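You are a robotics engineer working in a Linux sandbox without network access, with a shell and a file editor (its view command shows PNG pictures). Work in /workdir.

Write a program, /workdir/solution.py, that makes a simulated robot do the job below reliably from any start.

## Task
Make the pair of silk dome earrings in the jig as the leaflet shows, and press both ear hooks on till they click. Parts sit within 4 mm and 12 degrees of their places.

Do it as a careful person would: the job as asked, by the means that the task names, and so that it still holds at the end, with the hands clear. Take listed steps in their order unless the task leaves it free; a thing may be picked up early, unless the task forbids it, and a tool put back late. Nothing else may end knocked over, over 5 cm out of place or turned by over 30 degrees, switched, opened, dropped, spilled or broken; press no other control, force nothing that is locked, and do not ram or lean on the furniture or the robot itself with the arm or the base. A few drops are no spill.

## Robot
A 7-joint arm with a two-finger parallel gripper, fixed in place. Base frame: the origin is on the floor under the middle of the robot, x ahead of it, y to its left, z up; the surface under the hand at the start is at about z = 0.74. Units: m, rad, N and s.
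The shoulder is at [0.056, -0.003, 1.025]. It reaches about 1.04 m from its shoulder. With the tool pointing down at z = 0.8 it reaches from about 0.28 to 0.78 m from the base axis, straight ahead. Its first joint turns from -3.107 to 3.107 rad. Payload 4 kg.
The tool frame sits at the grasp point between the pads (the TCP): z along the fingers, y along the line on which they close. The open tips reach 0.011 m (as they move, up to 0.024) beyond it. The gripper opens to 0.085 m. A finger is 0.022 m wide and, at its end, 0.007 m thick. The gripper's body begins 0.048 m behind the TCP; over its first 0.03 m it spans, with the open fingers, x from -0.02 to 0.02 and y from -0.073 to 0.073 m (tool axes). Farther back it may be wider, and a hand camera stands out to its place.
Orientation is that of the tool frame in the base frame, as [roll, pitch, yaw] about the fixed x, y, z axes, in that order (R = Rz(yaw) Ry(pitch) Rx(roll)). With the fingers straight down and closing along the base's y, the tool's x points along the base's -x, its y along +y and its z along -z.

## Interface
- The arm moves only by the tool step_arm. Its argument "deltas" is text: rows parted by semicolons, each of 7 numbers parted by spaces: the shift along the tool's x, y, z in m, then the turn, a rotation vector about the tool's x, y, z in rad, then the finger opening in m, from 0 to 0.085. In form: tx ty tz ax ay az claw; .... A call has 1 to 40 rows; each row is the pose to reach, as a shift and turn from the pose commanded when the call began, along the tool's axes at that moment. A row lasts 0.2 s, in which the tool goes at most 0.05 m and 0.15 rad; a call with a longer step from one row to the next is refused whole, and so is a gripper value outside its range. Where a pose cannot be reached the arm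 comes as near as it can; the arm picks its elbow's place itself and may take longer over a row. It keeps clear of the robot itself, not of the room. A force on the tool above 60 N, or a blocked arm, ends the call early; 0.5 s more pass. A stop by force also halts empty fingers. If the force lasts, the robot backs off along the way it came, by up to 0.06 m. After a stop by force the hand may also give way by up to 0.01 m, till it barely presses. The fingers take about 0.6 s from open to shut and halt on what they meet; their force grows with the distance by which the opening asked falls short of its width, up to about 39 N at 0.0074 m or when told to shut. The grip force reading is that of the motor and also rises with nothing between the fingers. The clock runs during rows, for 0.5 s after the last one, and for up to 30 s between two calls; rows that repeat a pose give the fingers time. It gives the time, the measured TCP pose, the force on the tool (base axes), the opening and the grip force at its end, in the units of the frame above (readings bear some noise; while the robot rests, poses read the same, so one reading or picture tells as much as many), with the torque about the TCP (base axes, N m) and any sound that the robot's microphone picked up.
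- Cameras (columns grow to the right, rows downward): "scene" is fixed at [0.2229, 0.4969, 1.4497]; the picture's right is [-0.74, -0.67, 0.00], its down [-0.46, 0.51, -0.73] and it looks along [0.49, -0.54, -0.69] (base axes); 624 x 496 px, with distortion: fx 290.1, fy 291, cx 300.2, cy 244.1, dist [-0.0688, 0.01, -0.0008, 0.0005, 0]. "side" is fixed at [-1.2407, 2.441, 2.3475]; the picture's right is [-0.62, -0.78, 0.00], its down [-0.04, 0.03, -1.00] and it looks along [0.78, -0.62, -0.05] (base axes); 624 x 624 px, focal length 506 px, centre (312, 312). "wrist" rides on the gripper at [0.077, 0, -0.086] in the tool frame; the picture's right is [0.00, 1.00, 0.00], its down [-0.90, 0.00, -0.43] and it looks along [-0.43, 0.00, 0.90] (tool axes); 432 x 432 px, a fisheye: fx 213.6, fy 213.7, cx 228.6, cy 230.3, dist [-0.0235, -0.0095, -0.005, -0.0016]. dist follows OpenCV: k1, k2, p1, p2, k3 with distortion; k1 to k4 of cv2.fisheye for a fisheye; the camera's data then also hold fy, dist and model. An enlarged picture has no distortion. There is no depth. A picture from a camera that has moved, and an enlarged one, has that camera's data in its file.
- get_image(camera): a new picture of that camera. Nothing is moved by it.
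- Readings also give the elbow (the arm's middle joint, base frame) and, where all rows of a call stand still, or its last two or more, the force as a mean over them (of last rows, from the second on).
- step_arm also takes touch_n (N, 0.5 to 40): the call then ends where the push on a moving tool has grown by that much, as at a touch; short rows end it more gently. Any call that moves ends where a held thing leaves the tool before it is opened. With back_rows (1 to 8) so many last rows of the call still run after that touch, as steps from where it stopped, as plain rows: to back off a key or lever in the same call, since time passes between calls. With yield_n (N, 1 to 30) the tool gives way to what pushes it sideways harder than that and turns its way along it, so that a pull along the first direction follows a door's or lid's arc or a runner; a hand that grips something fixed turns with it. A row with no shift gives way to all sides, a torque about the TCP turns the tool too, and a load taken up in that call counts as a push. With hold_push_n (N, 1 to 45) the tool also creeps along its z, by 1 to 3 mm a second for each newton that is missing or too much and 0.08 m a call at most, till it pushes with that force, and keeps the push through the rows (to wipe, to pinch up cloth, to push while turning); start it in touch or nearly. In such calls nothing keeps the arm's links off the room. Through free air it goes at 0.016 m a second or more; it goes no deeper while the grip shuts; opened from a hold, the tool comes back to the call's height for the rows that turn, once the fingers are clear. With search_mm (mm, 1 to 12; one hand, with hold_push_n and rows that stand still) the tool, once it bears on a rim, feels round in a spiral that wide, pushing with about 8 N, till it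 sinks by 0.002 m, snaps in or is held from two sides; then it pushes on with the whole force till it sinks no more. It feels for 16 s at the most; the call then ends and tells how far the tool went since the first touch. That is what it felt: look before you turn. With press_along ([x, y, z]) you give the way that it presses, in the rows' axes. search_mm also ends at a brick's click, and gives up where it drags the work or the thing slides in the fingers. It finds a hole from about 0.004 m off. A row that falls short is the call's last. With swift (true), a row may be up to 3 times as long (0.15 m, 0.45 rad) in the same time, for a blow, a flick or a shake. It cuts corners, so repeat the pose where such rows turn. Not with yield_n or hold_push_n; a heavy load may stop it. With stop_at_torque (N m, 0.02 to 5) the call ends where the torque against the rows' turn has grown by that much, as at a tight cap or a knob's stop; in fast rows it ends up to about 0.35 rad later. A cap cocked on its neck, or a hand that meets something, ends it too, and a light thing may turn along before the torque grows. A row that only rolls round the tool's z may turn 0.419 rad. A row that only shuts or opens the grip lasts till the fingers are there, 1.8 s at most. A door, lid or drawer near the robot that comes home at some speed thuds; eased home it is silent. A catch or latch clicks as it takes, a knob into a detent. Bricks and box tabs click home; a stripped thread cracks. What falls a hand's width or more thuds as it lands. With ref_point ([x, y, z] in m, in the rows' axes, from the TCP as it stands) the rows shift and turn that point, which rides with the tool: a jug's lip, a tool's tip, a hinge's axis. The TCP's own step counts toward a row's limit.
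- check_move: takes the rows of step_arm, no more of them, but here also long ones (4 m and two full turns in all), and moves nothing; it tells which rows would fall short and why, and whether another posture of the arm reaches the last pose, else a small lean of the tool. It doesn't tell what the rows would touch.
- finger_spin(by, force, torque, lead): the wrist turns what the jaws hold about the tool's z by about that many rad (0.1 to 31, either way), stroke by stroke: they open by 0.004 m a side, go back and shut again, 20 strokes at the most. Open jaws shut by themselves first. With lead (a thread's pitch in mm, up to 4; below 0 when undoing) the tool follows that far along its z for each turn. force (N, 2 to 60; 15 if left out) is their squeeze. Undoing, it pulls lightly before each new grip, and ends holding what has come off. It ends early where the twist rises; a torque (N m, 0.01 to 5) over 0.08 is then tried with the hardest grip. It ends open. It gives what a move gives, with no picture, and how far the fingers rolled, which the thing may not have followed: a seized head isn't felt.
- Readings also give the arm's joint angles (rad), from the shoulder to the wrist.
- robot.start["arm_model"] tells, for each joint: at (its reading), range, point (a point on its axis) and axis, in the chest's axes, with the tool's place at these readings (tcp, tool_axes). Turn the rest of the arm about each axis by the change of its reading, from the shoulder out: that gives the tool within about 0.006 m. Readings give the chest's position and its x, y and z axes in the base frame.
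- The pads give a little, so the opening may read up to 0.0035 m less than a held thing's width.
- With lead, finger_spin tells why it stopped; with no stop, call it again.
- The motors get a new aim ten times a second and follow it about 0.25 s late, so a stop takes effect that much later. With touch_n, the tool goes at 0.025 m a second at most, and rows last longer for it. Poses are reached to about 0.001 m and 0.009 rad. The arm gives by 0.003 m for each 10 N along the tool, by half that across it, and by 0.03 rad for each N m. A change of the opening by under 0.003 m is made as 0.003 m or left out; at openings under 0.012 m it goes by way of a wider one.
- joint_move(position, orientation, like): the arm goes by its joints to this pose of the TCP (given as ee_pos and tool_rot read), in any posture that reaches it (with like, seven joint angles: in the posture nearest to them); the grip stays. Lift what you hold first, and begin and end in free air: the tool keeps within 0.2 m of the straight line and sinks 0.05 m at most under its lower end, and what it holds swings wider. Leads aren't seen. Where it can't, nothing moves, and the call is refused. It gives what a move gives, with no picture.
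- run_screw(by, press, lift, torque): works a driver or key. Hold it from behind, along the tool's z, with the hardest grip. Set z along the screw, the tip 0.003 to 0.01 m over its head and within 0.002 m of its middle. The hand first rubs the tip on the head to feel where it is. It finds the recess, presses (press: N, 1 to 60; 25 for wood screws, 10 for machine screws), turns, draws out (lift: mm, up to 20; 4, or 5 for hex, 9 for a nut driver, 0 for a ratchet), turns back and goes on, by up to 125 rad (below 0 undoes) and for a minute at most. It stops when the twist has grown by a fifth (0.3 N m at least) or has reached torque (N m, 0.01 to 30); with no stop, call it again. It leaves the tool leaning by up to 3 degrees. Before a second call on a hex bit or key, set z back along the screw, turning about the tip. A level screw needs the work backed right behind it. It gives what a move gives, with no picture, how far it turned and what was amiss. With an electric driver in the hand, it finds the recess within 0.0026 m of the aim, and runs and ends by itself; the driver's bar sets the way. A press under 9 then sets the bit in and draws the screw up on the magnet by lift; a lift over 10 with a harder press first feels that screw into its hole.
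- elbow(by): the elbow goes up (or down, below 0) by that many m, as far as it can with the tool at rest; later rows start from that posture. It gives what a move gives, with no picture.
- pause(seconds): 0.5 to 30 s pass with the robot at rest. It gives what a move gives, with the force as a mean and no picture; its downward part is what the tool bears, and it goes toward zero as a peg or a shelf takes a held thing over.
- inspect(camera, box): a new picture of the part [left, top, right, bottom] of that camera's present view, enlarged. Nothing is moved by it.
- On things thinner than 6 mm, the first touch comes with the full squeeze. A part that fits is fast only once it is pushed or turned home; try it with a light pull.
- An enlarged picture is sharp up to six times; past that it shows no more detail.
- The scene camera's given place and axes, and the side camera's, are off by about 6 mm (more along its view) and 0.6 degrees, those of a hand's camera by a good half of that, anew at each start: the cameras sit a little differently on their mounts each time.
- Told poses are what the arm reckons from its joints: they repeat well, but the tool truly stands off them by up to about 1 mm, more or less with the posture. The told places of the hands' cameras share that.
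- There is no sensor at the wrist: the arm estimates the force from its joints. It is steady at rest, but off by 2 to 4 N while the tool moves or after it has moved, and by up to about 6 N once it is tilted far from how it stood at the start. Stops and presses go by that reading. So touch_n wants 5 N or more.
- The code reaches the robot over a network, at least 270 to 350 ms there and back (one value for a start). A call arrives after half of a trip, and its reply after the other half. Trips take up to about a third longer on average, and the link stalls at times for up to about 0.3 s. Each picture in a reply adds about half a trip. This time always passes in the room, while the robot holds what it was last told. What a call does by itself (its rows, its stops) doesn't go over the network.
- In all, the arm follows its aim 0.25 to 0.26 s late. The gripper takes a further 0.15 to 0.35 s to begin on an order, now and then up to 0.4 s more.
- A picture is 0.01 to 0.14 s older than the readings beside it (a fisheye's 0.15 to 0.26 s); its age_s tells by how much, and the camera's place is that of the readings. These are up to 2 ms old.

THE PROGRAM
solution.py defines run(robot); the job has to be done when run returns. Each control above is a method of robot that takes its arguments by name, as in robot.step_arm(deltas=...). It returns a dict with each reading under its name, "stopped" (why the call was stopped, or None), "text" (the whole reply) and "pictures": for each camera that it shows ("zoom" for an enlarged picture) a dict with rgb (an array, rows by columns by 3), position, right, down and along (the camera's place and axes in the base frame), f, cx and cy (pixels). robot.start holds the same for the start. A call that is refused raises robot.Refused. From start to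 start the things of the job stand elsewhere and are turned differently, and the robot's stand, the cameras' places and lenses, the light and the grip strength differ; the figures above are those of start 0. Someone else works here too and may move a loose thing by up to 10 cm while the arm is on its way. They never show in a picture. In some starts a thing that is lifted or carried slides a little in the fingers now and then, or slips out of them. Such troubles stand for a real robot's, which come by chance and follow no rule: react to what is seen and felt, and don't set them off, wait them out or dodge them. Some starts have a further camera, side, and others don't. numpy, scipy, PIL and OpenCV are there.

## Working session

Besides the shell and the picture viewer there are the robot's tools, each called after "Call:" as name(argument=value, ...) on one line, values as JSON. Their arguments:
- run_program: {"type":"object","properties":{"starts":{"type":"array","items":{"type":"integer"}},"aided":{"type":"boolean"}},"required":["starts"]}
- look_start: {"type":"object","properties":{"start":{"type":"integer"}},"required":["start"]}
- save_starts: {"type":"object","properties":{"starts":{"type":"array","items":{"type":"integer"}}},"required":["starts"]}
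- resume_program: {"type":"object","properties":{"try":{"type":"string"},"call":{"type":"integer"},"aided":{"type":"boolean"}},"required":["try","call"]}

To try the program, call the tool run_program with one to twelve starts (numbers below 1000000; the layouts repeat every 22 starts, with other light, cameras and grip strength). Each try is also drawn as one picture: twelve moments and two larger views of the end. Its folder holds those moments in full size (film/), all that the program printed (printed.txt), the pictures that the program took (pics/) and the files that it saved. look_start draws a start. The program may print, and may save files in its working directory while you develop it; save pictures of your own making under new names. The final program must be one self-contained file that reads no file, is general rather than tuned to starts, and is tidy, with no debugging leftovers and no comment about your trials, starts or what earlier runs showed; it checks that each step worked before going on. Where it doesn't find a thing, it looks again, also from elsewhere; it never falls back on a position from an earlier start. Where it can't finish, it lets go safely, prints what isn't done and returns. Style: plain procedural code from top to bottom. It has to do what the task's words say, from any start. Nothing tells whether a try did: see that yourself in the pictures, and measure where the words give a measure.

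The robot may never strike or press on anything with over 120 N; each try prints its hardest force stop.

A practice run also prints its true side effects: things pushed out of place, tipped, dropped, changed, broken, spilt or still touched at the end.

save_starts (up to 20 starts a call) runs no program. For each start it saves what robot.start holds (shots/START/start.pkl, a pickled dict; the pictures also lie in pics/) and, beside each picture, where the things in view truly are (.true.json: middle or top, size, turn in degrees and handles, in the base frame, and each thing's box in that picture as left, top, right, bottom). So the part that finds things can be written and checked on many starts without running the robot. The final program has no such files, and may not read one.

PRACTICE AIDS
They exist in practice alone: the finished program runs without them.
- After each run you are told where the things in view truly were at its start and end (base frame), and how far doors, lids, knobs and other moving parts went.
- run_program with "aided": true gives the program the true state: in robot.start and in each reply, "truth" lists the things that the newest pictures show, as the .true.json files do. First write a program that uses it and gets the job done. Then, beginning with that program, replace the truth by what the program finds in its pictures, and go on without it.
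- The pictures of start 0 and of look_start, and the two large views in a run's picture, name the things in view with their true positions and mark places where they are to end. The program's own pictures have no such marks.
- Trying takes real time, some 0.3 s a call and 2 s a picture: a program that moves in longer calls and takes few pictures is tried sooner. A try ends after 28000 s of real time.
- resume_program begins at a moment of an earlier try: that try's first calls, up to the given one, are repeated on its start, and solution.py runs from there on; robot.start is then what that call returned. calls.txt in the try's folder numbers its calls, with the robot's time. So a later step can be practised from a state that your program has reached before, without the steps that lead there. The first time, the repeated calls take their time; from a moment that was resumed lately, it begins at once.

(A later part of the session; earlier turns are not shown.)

Call:
run_program(starts=[1012,1013,1014,1015,1016,1017,1018,1019,1020,1021], aided=false)

```text
start 1012: the program ran to its end; ended at 860 s after 453 calls; force stops 0; side effects: none; picture: runs/037_start1012/film.png
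truly, at the start (base frame, m): earring jig middle [0.557, -0.009, 0.761], turned 22.0 degrees; pearl drop pin middle [0.6, 0.11, 0.783], turned -90.0 degrees; silk dome middle [0.787, -0.206, 0.761], turned -74.0 degrees; stone spacer middle [0.757, 0.19, 0.755], turned 70.0 degrees; silk bead middle [0.772, -0.058, 0.758], turned 173.0 degrees; pearl drop pin middle [0.6, -0.16, 0.783], turned -90.0 degrees; silk dome middle [0.777, -0.115, 0.761], turned 40.0 degrees; silk bead middle [0.686, -0.15, 0.758], turned -19.0 degrees; ear hook middle [0.71, 0.083, 0.757], turned 119.0 degrees; earring board middle [0.685, -0.025, 0.749], turned -90.0 degrees
truly, at the end (base frame, m): earring jig middle [0.466, -0.004, 0.751], turned 90.0 degrees; silk dome middle [0.466, 0.036, 0.775], turned -124.0 degrees; stone spacer middle [0.466, 0.037, 0.789], turned 38.0 degrees; silk bead middle [0.465, 0.036, 0.8], turned -171.0 degrees; silk dome middle [0.466, -0.044, 0.775], turned 75.0 degrees; silk bead middle [0.466, -0.044, 0.8], turned 3.0 degrees; ear hook middle [0.466, 0.035, 0.822], turned -91.0 degrees; ear hook middle [0.466, -0.045, 0.822], turned -90.0 degrees; earring board middle [0.685, -0.025, 0.749], turned -90.0 degrees

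start 1013: the program ran to its end; ended at 835 s after 450 calls; force stops 0; side effects: none; picture: runs/037_start1013/film.png
truly, at the start (base frame, m): earring jig middle [0.523, -0.005, 0.762], turned -179.0 degrees; pearl drop pin middle [0.55, 0.16, 0.783], turned -90.0 degrees; silk dome middle [0.725, -0.076, 0.761], turned 9.0 degrees; stone spacer middle [0.625, -0.042, 0.755], turned -169.0 degrees; silk bead middle [0.615, 0.186, 0.758], turned 8.0 degrees; pearl drop pin middle [0.55, -0.11, 0.783], turned -90.0 degrees; silk dome middle [0.644, 0.104, 0.761], turned -129.0 degrees; silk bead middle [0.709, -0.134, 0.758], turned -42.0 degrees; ear hook middle [0.676, 0.01, 0.757], turned 163.0 degrees; ear hook middle [0.755, 0.019, 0.75], turned -90.0 degrees; earring board middle [0.635, 0.025, 0.749], turned -90.0 degrees; earring leaflet middle [0.907, 0.037, 0.873], turned -86.0 degrees
truly, at the end (base frame, m): earring jig middle [0.416, 0.004, 0.751], turned -90.0 degrees; silk dome middle [0.416, 0.043, 0.775], turned 15.0 degrees; stone spacer middle [0.416, 0.043, 0.789], turned -167.0 degrees; silk bead middle [0.416, -0.037, 0.8], turned 3.0 degrees; silk dome middle [0.416, -0.037, 0.775], turned -136.0 degrees; stone spacer middle [0.416, -0.037, 0.789], turned -26.0 degrees; silk bead middle [0.417, 0.043, 0.8], turned -38.0 degrees; ear hook middle [0.416, -0.038, 0.822], turned -91.0 degrees; ear hook middle [0.416, 0.042, 0.822], turned -90.0 degrees; earring board middle [0.635, 0.025, 0.749], turned -90.0 degrees

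start 1014: the program ran to its end; ended at 838 s after 462 calls; force stops 0; side effects: none; picture: runs/037_start1014/film.png
truly, at the start (base frame, m): earring jig middle [0.515, 0.113, 0.762], turned 145.0 degrees; pearl drop pin middle [0.55, 0.21, 0.783], turned -90.0 degrees; silk dome middle [0.671, 0.258, 0.761], turned -96.0 degrees; silk bead middle [0.748, 0.159, 0.758], turned 95.0 degrees; silk dome middle [0.671, 0.036, 0.761], turned 32.0 degrees; ear hook middle [0.697, 0.213, 0.757], turned 60.0 degrees
truly, at the end (base frame, m): earring jig middle [0.417, 0.096, 0.751], turned 90.0 degrees; silk dome middle [0.417, 0.136, 0.775], turned -56.0 degrees; stone spacer middle [0.416, 0.057, 0.789], turned 154.0 degrees; silk bead middle [0.416, 0.135, 0.8], turned 96.0 degrees; silk dome middle [0.416, 0.056, 0.775], turned 29.0 degrees; stone spacer middle [0.416, 0.136, 0.789], turned -43.0 degrees; silk bead middle [0.417, 0.056, 0.8], turned -144.0 degrees; ear hook middle [0.416, 0.055, 0.822], turned -90.0 degrees; ear hook middle [0.416, 0.134, 0.822], turned -91.0 degrees; earring board middle [0.635, 0.075, 0.749], turned -90.0 degrees

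start 1015: the program ran to its end; ended at 835 s after 457 calls; force stops 0; side effects: none; picture: runs/037_start1015/film.png
truly, at the start (base frame, m): earring jig middle [0.556, -0.033, 0.761], turned -126.0 degrees; pearl drop pin middle [0.6, 0.11, 0.783], turned -90.0 degrees; silk dome middle [0.744, 0.189, 0.761], turned -85.0 degrees; silk bead middle [0.795, 0.189, 0.758], turned -172.0 degrees; pearl drop pin middle [0.6, -0.16, 0.783], turned -90.0 degrees; silk dome middle [0.71, -0.015, 0.761], turned -113.0 degrees; silk bead middle [0.739, -0.091, 0.758], turned 163.0 degrees; earring board middle [0.685, -0.025, 0.749], turned -90.0 degrees
truly, at the end (base frame, m): earring jig middle [0.467, -0.025, 0.751], turned -90.0 degrees; silk dome middle [0.467, 0.015, 0.775], turned -95.0 degrees; stone spacer middle [0.466, 0.015, 0.789], turned -99.0 degrees; silk bead middle [0.467, 0.015, 0.8], turned 168.0 degrees; silk dome middle [0.467, -0.065, 0.775], turned -109.0 degrees; silk bead middle [0.467, -0.066, 0.8], turned -173.0 degrees; ear hook middle [0.467, -0.067, 0.822], turned -91.0 degrees; ear hook middle [0.467, 0.014, 0.822], turned -92.0 degrees; earring board middle [0.685, -0.025, 0.749], turned -90.0 degrees

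start 1016: the program ran to its end; ended at 845 s after 458 calls; force stops 0; side effects: none; picture: runs/037_start1016/film.png
truly, at the start (base frame, m): earring jig middle [0.49, 0.043, 0.762], turned -121.0 degrees; pearl drop pin middle [0.5, 0.21, 0.783], turned -90.0 degrees; silk dome middle [0.664, 0.147, 0.761], turned -26.0 degrees; stone spacer middle [0.659, 0.247, 0.755], turned 177.0 degrees; silk bead middle [0.66, -0.047, 0.758], turned 103.0 degrees; pearl drop pin middle [0.5, -0.06, 0.783], turned -90.0 degrees; silk dome middle [0.687, -0.126, 0.761], turned -43.0 degrees; stone spacer middle [0.657, 0.014, 0.755], turned -150.0 degrees; silk bead middle [0.614, -0.125, 0.758], turned 114.0 degrees; ear hook middle [0.564, -0.067, 0.757], turned -140.0 degrees; ear hook middle [0.612, 0.152, 0.757], turned -125.0 degrees
truly, at the end (base frame, m): earring jig middle [0.395, 0.036, 0.751], turned -90.0 degrees; silk dome middle [0.395, -0.004, 0.775], turned -37.0 degrees; stone spacer middle [0.395, -0.004, 0.789], turned 161.0 degrees; silk bead middle [0.394, 0.076, 0.8], turned 122.0 degrees; silk dome middle [0.394, 0.077, 0.775], turned -28.0 degrees; stone spacer middle [0.394, 0.077, 0.789], turned -154.0 degrees; silk bead middle [0.395, -0.004, 0.8], turned 81.0 degrees; ear hook middle [0.395, -0.005, 0.822], turned -90.0 degrees; ear hook middle [0.394, 0.075, 0.822], turned -90.0 degrees; earring board middle [0.587, 0.073, 0.749], turned -90.0 degrees; earring leaflet middle [0.87, 0.039, 0.873], turned -91.0 degrees

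start 1017: the program ran to its end; ended at 803 s after 434 calls; force stops 0; side effects: none; picture: runs/037_start1017/film.png
truly, at the start (base frame, m): earring jig middle [0.537, -0.103, 0.762], turned 50.0 degrees; pearl drop pin middle [0.55, 0.06, 0.783], turned -90.0 degrees; silk dome middle [0.732, 0.001, 0.761], turned -119.0 degrees; stone spacer middle [0.612, 0.045, 0.755], turned -3.0 degrees; silk bead middle [0.729, -0.079, 0.758], turned -103.0 degrees; pearl drop pin middle [0.55, -0.21, 0.783], turned -90.0 degrees; silk dome middle [0.674, -0.292, 0.761], turned -55.0 degrees; silk bead middle [0.743, -0.201, 0.758], turned 129.0 degrees; ear hook middle [0.736, 0.101, 0.757], turned 74.0 degrees; earring board middle [0.635, -0.075, 0.749], turned -90.0 degrees
truly, at the end (base frame, m): earring jig middle [0.417, -0.094, 0.751], turned 90.0 degrees; silk dome middle [0.417, -0.053, 0.775], turned -94.0 degrees; stone spacer middle [0.416, -0.053, 0.789], turned 49.0 degrees; silk bead middle [0.416, -0.133, 0.8], turned -108.0 degrees; silk dome middle [0.416, -0.134, 0.775], turned -48.0 degrees; silk bead middle [0.417, -0.053, 0.8], turned 127.0 degrees; ear hook middle [0.417, -0.055, 0.822], turned -91.0 degrees; ear hook middle [0.416, -0.135, 0.822], turned -92.0 degrees; earring board middle [0.635, -0.075, 0.749], turned -90.0 degrees

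start 1018: the program ran to its end; ended at 820 s after 447 calls; force stops 0; side effects: none; picture: runs/037_start1018/film.png
truly, at the start (base frame, m): earring jig middle [0.59, 0.022, 0.762], turned 17.0 degrees; pearl drop pin middle [0.6, 0.16, 0.783], turned -90.0 degrees; silk dome middle [0.66, 0.162, 0.761], turned 130.0 degrees; silk bead middle [0.723, 0.231, 0.758], turned 3.0 degrees; pearl drop pin middle [0.6, -0.11, 0.783], turned -90.0 degrees; silk dome middle [0.713, -0.017, 0.761], turned -111.0 degrees; ear hook middle [0.775, 0.091, 0.757], turned 44.0 degrees
truly, at the end (base frame, m): earring jig middle [0.466, 0.026, 0.751], turned 90.0 degrees; silk dome middle [0.466, -0.014, 0.775], turned 123.0 degrees; stone spacer middle [0.466, 0.065, 0.789], turned 166.0 degrees; silk bead middle [0.466, -0.014, 0.8], turned -54.0 degrees; silk dome middle [0.466, 0.066, 0.775], turned -105.0 degrees; stone spacer middle [0.467, -0.015, 0.789], turned -172.0 degrees; silk bead middle [0.466, 0.066, 0.8], turned -122.0 degrees; ear hook middle [0.466, 0.064, 0.822], turned -91.0 degrees; ear hook middle [0.466, -0.015, 0.822], turned -91.0 degrees; earring board middle [0.685, 0.025, 0.749], turned -90.0 degrees

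start 1019: the program ran to its end; ended at 739 s after 400 calls; force stops 0; side effects: none; picture: runs/037_start1019/film.png
truly, at the start (base frame, m): earring jig middle [0.633, -0.091, 0.762], turned 87.0 degrees; pearl drop pin middle [0.6, 0.06, 0.783], turned -90.0 degrees; silk dome middle [0.759, 0.123, 0.761], turned 91.0 degrees; pearl drop pin middle [0.6, -0.21, 0.783], turned -90.0 degrees; silk dome middle [0.703, -0.172, 0.761], turned 83.0 degrees; silk bead middle [0.778, -0.087, 0.758], turned 96.0 degrees; earring board middle [0.685, -0.075, 0.749], turned -90.0 degrees
truly, at the end (base frame, m): earring jig middle [0.633, -0.091, 0.762], turned 87.0 degrees; silk dome middle [0.635, -0.051, 0.786], turned 94.0 degrees; silk bead middle [0.631, -0.131, 0.811], turned -168.0 degrees; silk dome middle [0.631, -0.131, 0.786], turned 79.0 degrees; stone spacer middle [0.635, -0.051, 0.8], turned 44.0 degrees; silk bead middle [0.635, -0.05, 0.811], turned 165.0 degrees; ear hook middle [0.631, -0.132, 0.833], turned -93.0 degrees; ear hook middle [0.635, -0.052, 0.833], turned -91.0 degrees; earring board middle [0.685, -0.075, 0.749], turned -90.0 degrees

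start 1020: the program ran to its end; ended at 970 s after 505 calls; force stops 0; side effects: none; picture: runs/037_start1020/film.png
truly, at the start (base frame, m): earring jig middle [0.511, 0.052, 0.761], turned 85.0 degrees; pearl drop pin middle [0.55, 0.16, 0.783], turned -90.0 degrees; silk dome middle [0.63, -0.025, 0.761], turned 174.0 degrees; stone spacer middle [0.61, -0.101, 0.755], turned -78.0 degrees; silk bead middle [0.685, 0.132, 0.758], turned 115.0 degrees; pearl drop pin middle [0.55, -0.11, 0.783], turned -90.0 degrees; silk dome middle [0.697, -0.141, 0.761], turned 89.0 degrees; silk bead middle [0.723, -0.096, 0.758], turned -19.0 degrees; ear hook middle [0.731, 0.139, 0.757], turned 5.0 degrees; ear hook middle [0.769, -0.131, 0.748], turned 39.0 degrees; earring board middle [0.635, 0.025, 0.749], turned -90.0 degrees
truly, at the end (base frame, m): earring jig middle [0.416, 0.047, 0.751], turned 90.0 degrees; silk dome middle [0.416, 0.007, 0.775], turned 166.0 degrees; stone spacer middle [0.415, 0.007, 0.789], turned -128.0 degrees; silk bead middle [0.416, 0.007, 0.8], turned 111.0 degrees; silk dome middle [0.416, 0.087, 0.775], turned 101.0 degrees; stone spacer middle [0.416, 0.086, 0.789], turned -125.0 degrees; silk bead middle [0.415, 0.087, 0.8], turned -21.0 degrees; ear hook middle [0.416, 0.006, 0.822], turned -92.0 degrees; ear hook middle [0.416, 0.086, 0.822], turned -90.0 degrees; earring board middle [0.635, 0.025, 0.749], turned -90.0 degrees

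start 1021: the program ran to its end; ended at 1007 s after 532 calls; force stops 0; side effects: none; picture: runs/037_start1021/film.png
truly, at the start (base frame, m): earring jig middle [0.569, -0.195, 0.762], turned -180.0 degrees; silk dome middle [0.8, -0.217, 0.761], turned -81.0 degrees; silk bead middle [0.74, -0.031, 0.758], turned 57.0 degrees; pearl drop pin middle [0.6, -0.26, 0.783], turned -90.0 degrees; silk dome middle [0.786, -0.067, 0.761], turned 90.0 degrees; silk bead middle [0.701, -0.181, 0.758], turned -29.0 degrees; ear hook middle [0.666, -0.111, 0.757], turned -14.0 degrees
truly, at the end (base frame, m): earring jig middle [0.467, -0.103, 0.751], turned -91.0 degrees; silk dome middle [0.467, -0.063, 0.775], turned -99.0 degrees; stone spacer middle [0.467, -0.063, 0.789], turned 120.0 degrees; silk bead middle [0.467, -0.063, 0.8], turned 57.0 degrees; silk dome middle [0.466, -0.143, 0.775], turned 46.0 degrees; silk bead middle [0.467, -0.143, 0.8], turned -41.0 degrees; ear hook middle [0.467, -0.064, 0.822], turned -91.0 degrees; ear hook middle [0.466, -0.144, 0.822], turned -92.0 degrees; earring board middle [0.685, -0.125, 0.749], turned -90.0 degrees
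```

```bash
cd /workdir; cat runs/037_*/printed.txt; ls runs/036_start1008; head -5 runs/036_start1008/calls.txt | cut -c1-250; ls runs/036_start1008/pics | tail -12; cat dev/pic.py; cat dev/mont.py
```

```text
calls.txt
film
film.png
pics
printed.txt
solution.py
1 7.9 s joint_move
2 9.2 s step_arm
3 9.6 s get_image
4 13.9 s step_arm
5 14.3 s get_image
517_zoom.json
517_zoom.png
519_zoom.json
519_zoom.png
522_zoom.json
522_zoom.png
537_zoom.json
537_zoom.png
539_zoom.json
539_zoom.png
542_wrist.json
542_wrist.png
"""pic.py run cols size call... (a-b = all picture calls in the range) -> /tmp/a.png"""
import sys; sys.path.insert(0,'/workdir/dev')
from replay import picmap
from PIL import Image, ImageDraw
cols,size=int(sys.argv[2]),int(sys.argv[3]); run=sys.argv[1]; ims=[]
for a in sys.argv[4:]:
    if '_' in a: run=a; continue
    m=picmap(run); lo,hi=(a.split('-')*2)[:2] if '-' not in a else a.split('-')
    for n in m:
        if int(lo)<=n<=int(hi):
            im=Image.open(m[n]).convert('RGB').resize((size,size),Image.LANCZOS); ImageDraw.Draw(im).text((2,2),f'{run[4:]}:{n}',fill=(255,0,255)); ims.append(im)
W=Image.new('RGB',(cols*size,-(-len(ims)//cols)*size))
for i,im in enumerate(ims): W.paste(im,(i%cols*size,i//cols*size))
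W.save('/tmp/a.png')
import sys
from PIL import Image, ImageDraw
# usage: mont.py out cols size files...
out,cols,size=sys.argv[1],int(sys.argv[2]),int(sys.argv[3]); fs=sys.argv[4:]
rows=(len(fs)+cols-1)//cols
W=Image.new('RGB',(cols*size,rows*size))
for i,f in enumerate(fs):
    im=Image.open(f).convert('RGB'); s=size/max(im.size); im=im.resize((int(im.size[0]*s),int(im.size[1]*s)),Image.LANCZOS)
    ImageDraw.Draw(im).text((3,3),f.split('/')[-1][:-4],fill=(255,0,255))
    W.paste(im,(i%cols*size,i//cols*size))
W.save(out)
```

```bash
cd /workdir; sed -n 960,1450p solution.py
```

```text
                feet += [behind[behind[:, 1] == y][0] for y in np.unique(behind[:, 1])]
    S.leaflet = None
    if len(feet) > 40:
        feet = np.array(feet)
        options = [(angle, level) for angle in np.radians(np.arange(-20, 20, 0.5))
                   for level in np.percentile(feet @ about_z(angle)[:, 0], np.arange(2, 50, 3))]
        near = [np.abs(feet @ about_z(angle)[:, 0] - level) < 0.004 for angle, level in options]
        best = np.argmax(np.sum(near, axis=1))
        R = about_z(options[best][0])
        foot = feet[near[best]] @ R
        ends = np.percentile(foot[:, 1], [0.5, 99.5])
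        S.leaflet = SimpleNamespace(c=R @ [np.median(foot[:, 0]), ends.mean(), S.table_z], R=R, half=np.ptp(ends) / 2)


def hidden_by_leaflet(view, points):
    """Which points of the table a camera cannot see because the leaflet is in the way."""
    if S.leaflet is None:
        return np.zeros(points.shape[:-1], bool)
    face = S.leaflet.R @ about_y(LEAFLET_LEAN)
    eye, ends = (camera_pose(view)[0] - S.leaflet.c) @ face, (points - S.leaflet.c) @ face + [0.006, 0, 0]
    share = eye[0] / (eye[0] - np.maximum(ends[..., 0], 0))
    return (ends[..., 0] > 0) & (np.abs(eye[1] + share * (ends[..., 1] - eye[1])) < S.leaflet.half + 0.04)


def spot_jig(view):
    """The jig's rough pose, from where a wide view best shows two dark holes in a dark frame."""
    def frame_and_holes(local):
        edge = np.max(local - JIG_HALF[:2], axis=2)
        from_hole = np.hypot(local[..., 0] - HOLES[1, 0], local[..., 1])
        frame, holes, plate = np.abs(edge) < 3 * MM, from_hole < 4 * MM, (edge < -0.01) & (from_hole > 0.011)
        return frame / frame.sum() + 0.5 * holes / holes.sum() - 2 * plate / plate.sum()

    cell = 2 * MM
    points, pixels, seen = plan_view(view, S.table_z + 0.028, cell)
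    marks = cv2.morphologyEx(sample(colour_map(view, "light"), pixels), cv2.MORPH_BLACKHAT, disc(0.022 / cell))
    silk = sample(cv2.dilate(colour_map(view, "teal") + colour_map(view, "blue"), disc(5)), pixels) > 0.4
    marks = np.minimum(marks, 1.2) * (seen & ~silk & ~hidden_by_leaflet(view, points))
    top = best_place(cv2.dilate(marks, disc(3)), points, cell, 0.089, np.arange(0, 180, 4), frame_and_holes)
    return pose("jig", top.c - KINDS["jig"].height * UP, top.R)


def find_hole(views, near):
    """The middle of the mouth of an empty hole of the jig near a point, or None."""
    rays = []
    for view in views:
        scale = pixels_per_metre(view, near)
        light = colour_map(view, "light")
        dark = cv2.GaussianBlur(cv2.morphologyEx(light, cv2.MORPH_BLACKHAT, np.ones((int(0.014 * scale),) * 2)),
                                (0, 0), 1.5 * MM * scale)
        pixels = np.stack(np.meshgrid(*map(np.arange, dark.shape[::-1])), axis=-1)
        dark[np.linalg.norm(pixels - project(view, near), axis=2) > 0.013 * scale] = 0
        if dark.max() < 0.6:
            return None
        patches = ndimage.label(dark > 0.4 * dark.max())[0]
        rays.append(ray(view, pixels[patches == patches.flat[dark.argmax()]].mean(axis=0)))
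    return crossing(rays)


def fit_jig(views, rough):
    """The jig's pose from two enlarged pictures, or None; it may lean on the edge of the board."""
    holes = [find_hole(views, point) for point in placed(HOLES, rough)]
    if any(hole is None for hole in holes) or abs(np.linalg.norm(holes[1] - holes[0]) - 0.08) > 0.003:
        return None
    level = turn(shortest_turn(rough.R[:, 0], holes[1] - holes[0])) @ rough.R
    rolled = [level @ turn([roll, 0, 0]) for roll in np.radians(np.arange(-21, 22, 7))]
    tries = [fit(views, pose("jig", np.mean(holes, axis=0) - R @ HOLES.mean(axis=0), R), reach=1.5 * MM)
             for R in rolled]
    return max(tries, key=lambda jig: jig.match)


def spot_parts(view, least):
    """Gold, teal and blue patches in a wide view: things of which only the colour and a line of sight are known."""
    cell, eye = 1.5 * MM, camera_pose(view)[0]
    points, pixels, seen = plan_view(view, S.table_z + 0.019, cell)
    seen &= ~hidden_by_leaflet(view, points) & (np.linalg.norm(points - eye, axis=2) < 0.36)
    seen &= sample(view.rgb[..., 1] + view.rgb[..., 2], pixels) > 20
    spots = []
    for colour, size in (("gold", 3 * MM), ("teal", 8 * MM), ("blue", 4 * MM)):
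        strength = cv2.GaussianBlur(sample(colour_map(view, colour), pixels) * seen, (0, 0), size / cell)
        peaks = (strength == cv2.dilate(strength, disc(6 * size / cell))) & (strength > least)
        spots += [SimpleNamespace(kind=None, colour=colour, c=point, eye=eye) for point in points[peaks]]
    return spots


def same_thing(part, thing):
    """Whether a known part accounts for another part, or for a patch of colour."""
    if thing.kind is not None:
        return np.linalg.norm(middle_of(part) - middle_of(thing)) < 0.008
    shape = KINDS[part.kind]
    aside = np.cross(placed(shape.spheres[:, :3], part) - thing.eye, unit(thing.c - thing.eye))
    return thing.colour == shape.colour and np.min(np.linalg.norm(aside, axis=1) - shape.spheres[:, 3]) < 0.005


# ---------------------------------------------------------------- finding things

def view_from_above(y):
    """A wide view of the whole work place."""
    p, R = np.array([0.47, y, S.table_z + 0.29]), hand(0, 0.25)
    if S.board is None:
        swing_to(p, R)
        glide(rest=1)
    else:
        travel(p, R, rest=2)
    return wide_view()


def get_bearings():
    """Finds the board, the leaflet and roughly the jig, and then the loose parts."""
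    for y in (0, 0.18, -0.18):
        S.overview = view_from_above(y)
        if find_board(S.overview):
            break
    else:
        raise Setback("the board is not to be seen")
    find_leaflet([S.overview])
    S.jig = spot_jig(S.overview)
    survey()


def survey(wide=False):
    """Looks over the jig and the board, or with `wide` over all the table within reach, and lists the loose things."""
    rows = [(-0.24, 0.0)] * wide + [(-0.07, 0.0), (0.1, 0.15)]
    columns = np.arange(-2, 3) * 0.2 if wide else np.arange(-1, 2) * 0.2
    if S.p[1] > S.board.c[1]:
        columns = columns[::-1]
    stops = [(S.jig.c, 0.0)] if S.jig_ready else []
    stops += [(S.board.c + S.board.R @ [ahead, left, 0], tilt)
              for row, (ahead, tilt) in enumerate(rows) for left in columns[::(-1) ** row]]
    spots, S.survey = [], []
    for place, tilt in stops:
        R = hand(0, tilt)
        p = within_reach(place + 0.23 * UP - R @ S.mount_p, R)
        while clearance(p, R, moving_spheres(), obstacles()) < 0.02 and p[2] < S.table_z + 0.25:
            p = within_reach(p + [-0.01, 0, 0.01], R)
        travel(p, R, rest=2)
        S.survey.append(wide_view())
        spots += spot_parts(S.survey[-1], 0.3 if wide else 0.45)
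    S.loose = [part for part in S.loose if part.kind and any(same_thing(part, spot) for spot in spots)]
    for spot in sorted(spots, key=lambda spot: flat_distance(spot.c, spot.eye)):
        if not any(same_thing(thing, spot) if thing.kind else thing.colour == spot.colour
                   and flat_distance(thing.c, spot.c) < 0.014 for thing in S.loose + assembled()):
            S.loose.append(spot)
    if S.jig_ready:
        look_round(S.jig.c, 0.1)


def look_at(thing, side=0.0):
    """Looks closely at a loose thing and puts what it turns out to be in its place; returns that, or None."""
    colour, near = colour_of(thing), middle_of(thing)
    try:
        for aside in (side, 1.6):
            views = stereo_views(near, 0.045, aside=aside)
            part = recognise(views, colour, near)
            if part is not None and part.match > 0.6:
                if np.linalg.norm(middle_of(part) - near) < 0.025:
                    break
                near = middle_of(part)
            elif all(core(view, colour, near) is None for view in views):
                break
    finally:
        S.loose = [other for other in S.loose if other is not thing]
    if part is None or part.match < 0.45 or any(same_thing(other, part) for other in assembled()):
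        return None
    S.loose = [other for other in S.loose if not same_thing(part, other)] + [part]
    gap = height_above_ground(part)
    if S.calibrated and abs(gap) < 2.5 * MM and over_board(part.c, 0.015) == over_board(part.c, -0.05):
        S.table_z += gap
    if part.kind == "pin" and part.R[2, 2] > 0.9 and abs(gap) < 0.015:
        S.stands = [stand for stand in S.stands if flat_distance(stand, part.c) > 0.02]
        S.stands.append(solid(part.c, [0.016, 0.016, 0.008], S.board.R))
    S.clutter = clutter_round(views, part)
    return part


def look_round(point, radius, kinds=(None,)):
    """Looks closely at the things near a point that are only known by colour; returns whether there were any."""
    near = [thing for thing in S.loose if thing.kind in kinds and flat_distance(thing.c, point) < radius]
    for thing in near:
        if any(thing is other for other in S.loose):
            failure(look_at, thing)
        S.clutter = []
    return bool(near)


def find(kind):
    """A loose part of a kind, just measured. What has fallen on the jig comes first, then what lies nearest.

    If none turns up, the table is surveyed anew and all things of its colour are looked at again, from other sides.
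    """
    def rank(thing):
        off_jig = S.jig is None or flat_distance(thing.c, S.jig.c) > 0.075
        return thing.kind not in (kind, None), off_jig, thing.kind is None, thing.c[0]

    others = [thing for thing in S.loose if thing.kind not in (kind, None)]
    for side, wide in ((0, False), (0.8, True), (-0.8, None)):
        while options := [thing for thing in S.loose
                          if colour_of(thing) == KINDS[kind].colour and not any(thing is other for other in others)]:
            part = look_at(min(options, key=rank), side)
            if part is not None and part.kind == kind:
                return part
            others.append(part)
        if wide is not None:
            survey(wide)
            others = []
    raise Setback(f"no {kind} is to be seen")


def calibrate():
    """Measures how the camera really sits on the hand, by looking at a pin from all round."""
    pin, pairs, pins = find("pin"), [], []
    middle = placed(KINDS["pin"].height / 2 * UP, pin)
    stances = [(-2.1, 0), (-0.9, 0.45), (0.3, -0.3), (1.5, 0.45), (2.1, 0)]
    for side, tilt in stances[::-1 if joints_for(S.p, S.R)[6] < 0 else 1]:
        R = hand(heading(middle) + side, tilt)
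        if viewpoints(middle, R, 0.16, 0.4):
            views = stereo_views(middle, 0.035, 0.16, orientations=[R])
            seen = recognise(views, "gold", middle_of(pin))
            if seen is not None and seen.kind == "pin" and seen.match > 0.55:
                pairs.append(views)
                pins.append(seen)
    if len(pairs) < 3 or solve_mount(pairs, pins) > 2.2 * MM:
        S.mount_error = np.zeros(6)
        raise Setback("the camera could not be calibrated")
    gap = height_above_ground(fit([view for views in pairs for view in views], pins[0], reach=0.008))
    S.table_z += gap * (abs(gap) < 0.008)
    find_board(S.overview)
    find_leaflet([S.overview] + S.survey)
    S.calibrated = True


def locate_jig():
    """Measures the jig's pose, first where it was last seen and then wherever a wide view shows it."""
    for y in (None, 0, 0.18, -0.18):
        rough = S.jig if y is None else spot_jig(view_from_above(y))
        if rough is None:
            continue
        if S.jig is not None and rough.R[:, 0] @ S.jig.R[:, 0] < 0:
            rough.R = rough.R @ about_z(np.pi)
        views = stereo_views(middle_of(rough), 0.1, 0.23, 0.33)
        jig = fit(views, fit(views, rough, reach=0.008)) if assembled() else fit_jig(views, rough)
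        if jig is not None and jig.match > 0.35:
            update_jig(jig)
            return
    raise Setback("the jig is not to be seen")


def carry_along(parts, old, new):
    """Moves parts, in the mind, together with a thing that was thought to be at one pose and is at another."""
    for part, own in [(part, in_tool(part, old.c, old.R)) for part in parts]:
        part.c, part.R = placed(own.c, new), new.R @ own.R


def update_jig(jig):
    carry_along(assembled(), S.jig, jig)
    S.jig = jig


# ---------------------------------------------------------------- choosing a grasp

def near_solids(point, but=None):
    """The ground, followed by the other obstacles that the hand could touch while it works at a point."""
    solids = obstacles(but)
    height = solids[:, 2] + np.linalg.norm(solids[:, 3:6], axis=1) + solids[:, 15] - point[2]
    near = distances(point[None], solids)[:, 0] < np.where(height > 0.02, 0.35, 0.11)
    near[:len(ground())] = True
    return solids[near]


def open_width(kind):
    return KINDS[kind].grip.width + FINGER_GAP * (2 if kind == "jig" else 1)


def finger_sweep(shut, wide):
    return np.vstack([hand_spheres(shut), hand_spheres(wide)])


def grasp_orientations(part, slants):
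    """(cost, part, slant, tool orientation) for closing across a part's axis, with the hand at a slant to it."""
    options = []
    for own in [part] + [reversed_part(part)] * (part.kind in REVERSIBLE):
        base, spins = with_axis(own.R[:, 2]), [(spin, 0) for spin in np.radians(np.arange(0, 360, 15))]
        if part.kind == "jig":
            base, spins = own.R, [(0, 0), (np.pi, 0)]
        elif part.kind == "hook" and own.R[2, 2] > 0.9:
            base, spins = own.R, [(HOOK_FLAT * (2 * k + 1 + off), abs(off)) for k in range(8) for off in (0, 0.6, -0.6)]
        for spin, unease in spins:
            for slant in np.radians(slants):
                R = base @ hand(spin, slant)
                lean, roll = angle_between(R[:, 2], -UP), abs(R[2, 1])
                if lean < 0.82:
                    cost = unease + lean + 2 * roll + 0.8 * (slant < 0) + 0.12 * effort(part.c, R)
                    options.append((cost, own, slant, R))
    return sorted(options, key=lambda option: option[0])


def reach_in(part, slant, R, offset, least_depth, spheres, solids):
    """The deepest free grasp with the part `offset` from the middle of the pads, or None."""
    hold, tip = KINDS[part.kind].grip, tip_reach(KINDS[part.kind].grip.width)
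    depth = hold.depth * (np.cos(slant) if part.kind == "hook" and abs(slant) < 1.15 else 1)
    for _ in range(4):
        p = placed(hold.height * UP, part) - R @ [offset, 0, tip - depth]
        room = clearance(p, R, spheres, solids)
        if room > MM:
            break
        depth -= (1.1 * MM - room) / -R[2, 2]
        if depth < least_depth:
            return None
    else:
        return None
    held = in_tool(part, p, R)
    load = placed_spheres(held)
    if part.kind == "hook" and any(abs(x) < 0.0125 and abs(y) > 0.0058 and z < tip + MM
                                   for x, y, z in placed(HOOK_WIRE, held)):
        return None
    back = max(0.022, 0.008 + np.max(tip - load[:, 2] + load[:, 3]))
    way = [p - d * R[:, 2] for d in np.arange(0.003, back, 0.004)] + [p + 0.015 * UP, p + 0.03 * UP]
    if not all(reachable(q, R, 0.5) for q in (p, way[-3], way[-1])):
        return None
    if min(clearance(q, R, spheres, solids) for q in way) < 0.8 * MM:
        return None
    others = solids[len(ground()):]
    beside = clearance(p, R, spheres, others) if len(others) else 1
    shallow = 250 * max(min(hold.depth, 0.0045) - depth, 0) + 500 * max(0.0018 - depth, 0)
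    off_centre = 40 * abs(offset) + 400 * max(abs(offset) - 0.0075, 0)
    cost = shallow + off_centre + 120 * max(0.005 - beside, 0) + 0.5 * (not reachable(p, R))
    return SimpleNamespace(part=part, p=p, R=R, held=held, back=back, cost=cost, opening=open_width(part.kind))


def plan_grasp(part, slants, further_cost=lambda grasp: 0, least_depth=1.8 * MM):
    """The best grasp of a part, or None. `further_cost` rates a grasp for what follows; None rules it out."""
    spheres = finger_sweep(KINDS[part.kind].grip.width, open_width(part.kind))
    solids, best = near_solids(middle_of(part), part), None
    for cost, own, slant, R in grasp_orientations(part, slants):
        if best is not None and cost > best.cost:
            break
        if not reachable(middle_of(part) - 0.02 * R[:, 2], R, 1):
            continue
        grasps = [reach_in(own, slant, R, offset * MM, least_depth, spheres, solids)
                  for offset in (0, 4, -4, 6, -6, 7.5, -7.5, 9, -9)]
        grasp = min(filter(None, grasps), key=lambda grasp: grasp.cost, default=None)
        if grasp is not None and (best is None or cost + grasp.cost < best.cost):
            more = further_cost(grasp)
            if more is not None and (best is None or cost + grasp.cost + more < best.cost):
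                grasp.cost += cost + more
                best = grasp
    return best


def plan_pinch(part):
    """A rough hold, from any side, on a part that lies too close to something for a proper grasp; or None."""
    shape, middle = KINDS[part.kind], middle_of(part)
    surface = np.vstack(shape.outlines[0][1] + [HOOK_WIRE] * (part.kind == "hook") + [rings((0, 4.4))])
    points, solids, best = placed(surface, part) - middle, near_solids(middle, part), None
    outwards = np.cross(unit(middle * [1, 1, 0]), UP)
    for lean, side in product(np.arange(-0.2, 0.65, 0.1), np.radians(np.arange(0, 360, 10))):
        R = turn(lean * outwards) @ hand(side)
        skew = np.sin(2 * angle_between(R[:, 1], part.R[:, 2])) ** 2
        unease, local = skew + abs(lean) + 0.12 * effort(middle, R), points @ R
        if not reachable(middle - 0.02 * R[:, 2], R, 1):
            continue
        for depth, offset in MM * np.array(list(product((5, 3.5, 2, 0.5), (0, 3, -3, 6, -6, 8, -8)))):
            between = local[np.abs(local[:, 0] - offset) < 0.012, 1]
            width = np.ptp(between)
            cost = unease + 40 * abs(offset) - 150 * depth + 8 * width
            if best is not None and cost >= best.cost:
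                continue
            p = middle + R @ [offset, between.min() + width / 2, depth - tip_reach(width)]
            spheres = finger_sweep(min(width, shape.grip.width), width + FINGER_GAP)
            way = [p - d * R[:, 2] for d in (0, 0.005, 0.012, 0.025)] + [p + 0.03 * UP]
            if all(clearance(q, R, spheres, solids) > MM and reachable(q, R, 0.5) for q in way):
                best = SimpleNamespace(part=part, p=p, R=R, back=0.025, cost=cost, opening=width + FINGER_GAP)
    return best


# ---------------------------------------------------------------- taking, holding and setting down

def held_view():
    """An enlarged picture of the held part, placed in the tool frame."""
    height = KINDS[S.held.kind].height
    view = close_view(placed(height / 2 * UP, in_room(S.held)), 0.016 + height / 2)
    view.position, view.axes = S.mount_p, S.mount_R
    return view


def held_shape():
    """The shape of the held part; a soft one is squeezed to the width of the grip."""
    shape, across = SimpleNamespace(**vars(KINDS[S.held.kind])), S.held.R[1]
    squash = min(S.width / shape.grip.width, 1) - 1 if S.held.kind in ("dome", "bead") else 0

    def squeezed(points):
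        return points + squash * np.outer(points @ across, across)

    shape.outlines = [(colour, [squeezed(piece) for piece in pieces]) for colour, pieces in shape.outlines]
    if S.held.kind == "dome":
        shape.wire, shape.rim = squeezed(shape.wire), squeezed(shape.rim)
    return shape


def lose_hold():
    kind, S.held = S.held.kind, None
    raise Setback(f"the {kind} slipped out")


def measure_grip():
    """Measures where along the pads a part has been gripped, and how a hook has rolled."""
    view, shape, held = held_view(), held_shape(), S.held
    ways, rolls = [[0.004, 0, 0, 0, 0, 0], [0, 0.002, 0, 0, 0, 0], [0, 0, 0, 0, 0.01, 0]], [0]
    if held.kind == "hook":
        ways, rolls = ways + [np.r_[0, 0, 0, 0.5 * held.R[:, 2]]], [0, 0.4, -0.4]
    tries = [fit([view], pose(held.kind, held.c, held.R @ about_z(roll)), shape, 2 * MM, ways) for roll in rolls]
    S.held = max(tries, key=lambda part: part.match)
    if S.held.match < 0.25 or filled([view], S.held) < 0.35:
        kind, S.held = held.kind, None
        set_fingers(open_width(kind))
        raise Setback(f"the {kind} is not seen in the fingers")


def look_in_hand():
    """Checks that the held part is still there and notes if it has slid; returns how far."""
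    view, shape, before = held_view(), held_shape(), S.held
    # One picture cannot tell depth, so the part is taken to have slid the way its weight pulls it.
    visible = unit(np.cross([0, 1, 0], middle_of(before) - camera_pose(view)[0]))
    down = S.R[2] * [1, 0, 1]
    along = unit(visible + 8 * down * (down @ visible))
    ways = np.array([np.r_[0.01 * along, 0, 0, 0], [0, 0.002, 0, 0, 0, 0],
                     [0, 0, 0, 0, 0.02 if before.kind in REVERSIBLE else 0.3, 0]])
    held = fit([view], before, shape, 1.5 * MM, 0.1 * ways)
    slid = max((fit([view], before, shape, reach, ways) for reach in (2.5 * MM, 7 * MM)), key=lambda part: part.match)
    if slid.match > held.match + 0.06:
        held = slid
    if filled([view], held) < 0.35 and (before.kind == "dome" or S.width < S.held_width - 0.002):
        lose_hold()
    if held.match < 0.25:
        raise Setback(f"the {before.kind} sits badly in the fingers")
    S.held = held
    return np.linalg.norm(held.c - before.c)


def check_hold(reply):
    """Raises a setback if what was held is gone. Returns whether the move was cut short by a mere slide."""
    alarm = "left the" in str(reply["stopped"])
    if S.held is None or not alarm and S.width > S.held_width - 0.003:
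        return False
    set_fingers(S.opening)
    if S.width < KINDS[S.held.kind].grip.width - 0.0045 and S.held.kind != "dome":
        lose_hold()
    if S.held.kind != "jig":
        look_in_hand()
    S.held_width = S.width
    return alarm


def reach_down(p, R, kind):
    """Lowers the open fingers round a part, gently and in two stages, so that the second corrects the first."""
    for goal in (p - 0.007 * R[:, 2], p):
        if glide(goal, R, step=3 * MM, rest=1, touch_n=7)["stopped"]:
            short = (p - S.p) @ R[:, 2]
            tips = [S.p + S.R @ [0, side * (S.width / 2 + 0.0035), tip_reach(S.width) + 0.005] for side in (1, -1)]
            glide(S.p - MM * R[:, 2], rest=1)
            if short > 1.5 * MM:
                S.bumps += [solid(tip, [0.004, 0.002, 0.004], S.R) for tip in tips]
                raise Setback(f"the fingers met something beside the {kind}")


def surround(grasp):
    """Puts the open fingers round a part, after a last look at it from just above; returns the part as seen."""
    part, R = grasp.part, grasp.R
    set_fingers(grasp.opening)
    travel(grasp.p - grasp.back * R[:, 2], R, rest=3)
    S.unloaded = S.force[2]
    view = close_view(middle_of(part), 0.09 if part.kind == "jig" else 0.03)
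    seen = fit([view], part, ways=np.c_[0.005 * R.T[:2], np.zeros((2, 3))])
    if seen.match < 0.3 or np.linalg.norm(seen.c - part.c) > 0.004:
        raise Setback(f"the {part.kind} is no longer where it was")
    p = grasp.p + seen.c - part.c
    glide(p - (grasp.back - 0.003) * R[:, 2], R)
    reach_down(p, R, part.kind)
    return seen


def note_hold(part, held):
    S.held, S.held_width = held, S.width
    S.loose = [thing for thing in S.loose if not same_thing(part, thing)]
    S.clutter, S.bumps = [], []


def take_hold(grasp):
    """Closes the fingers on a part, across its axis."""
    part = surround(grasp)
    hold = KINDS[part.kind].grip
    set_fingers(hold.squeeze)
```

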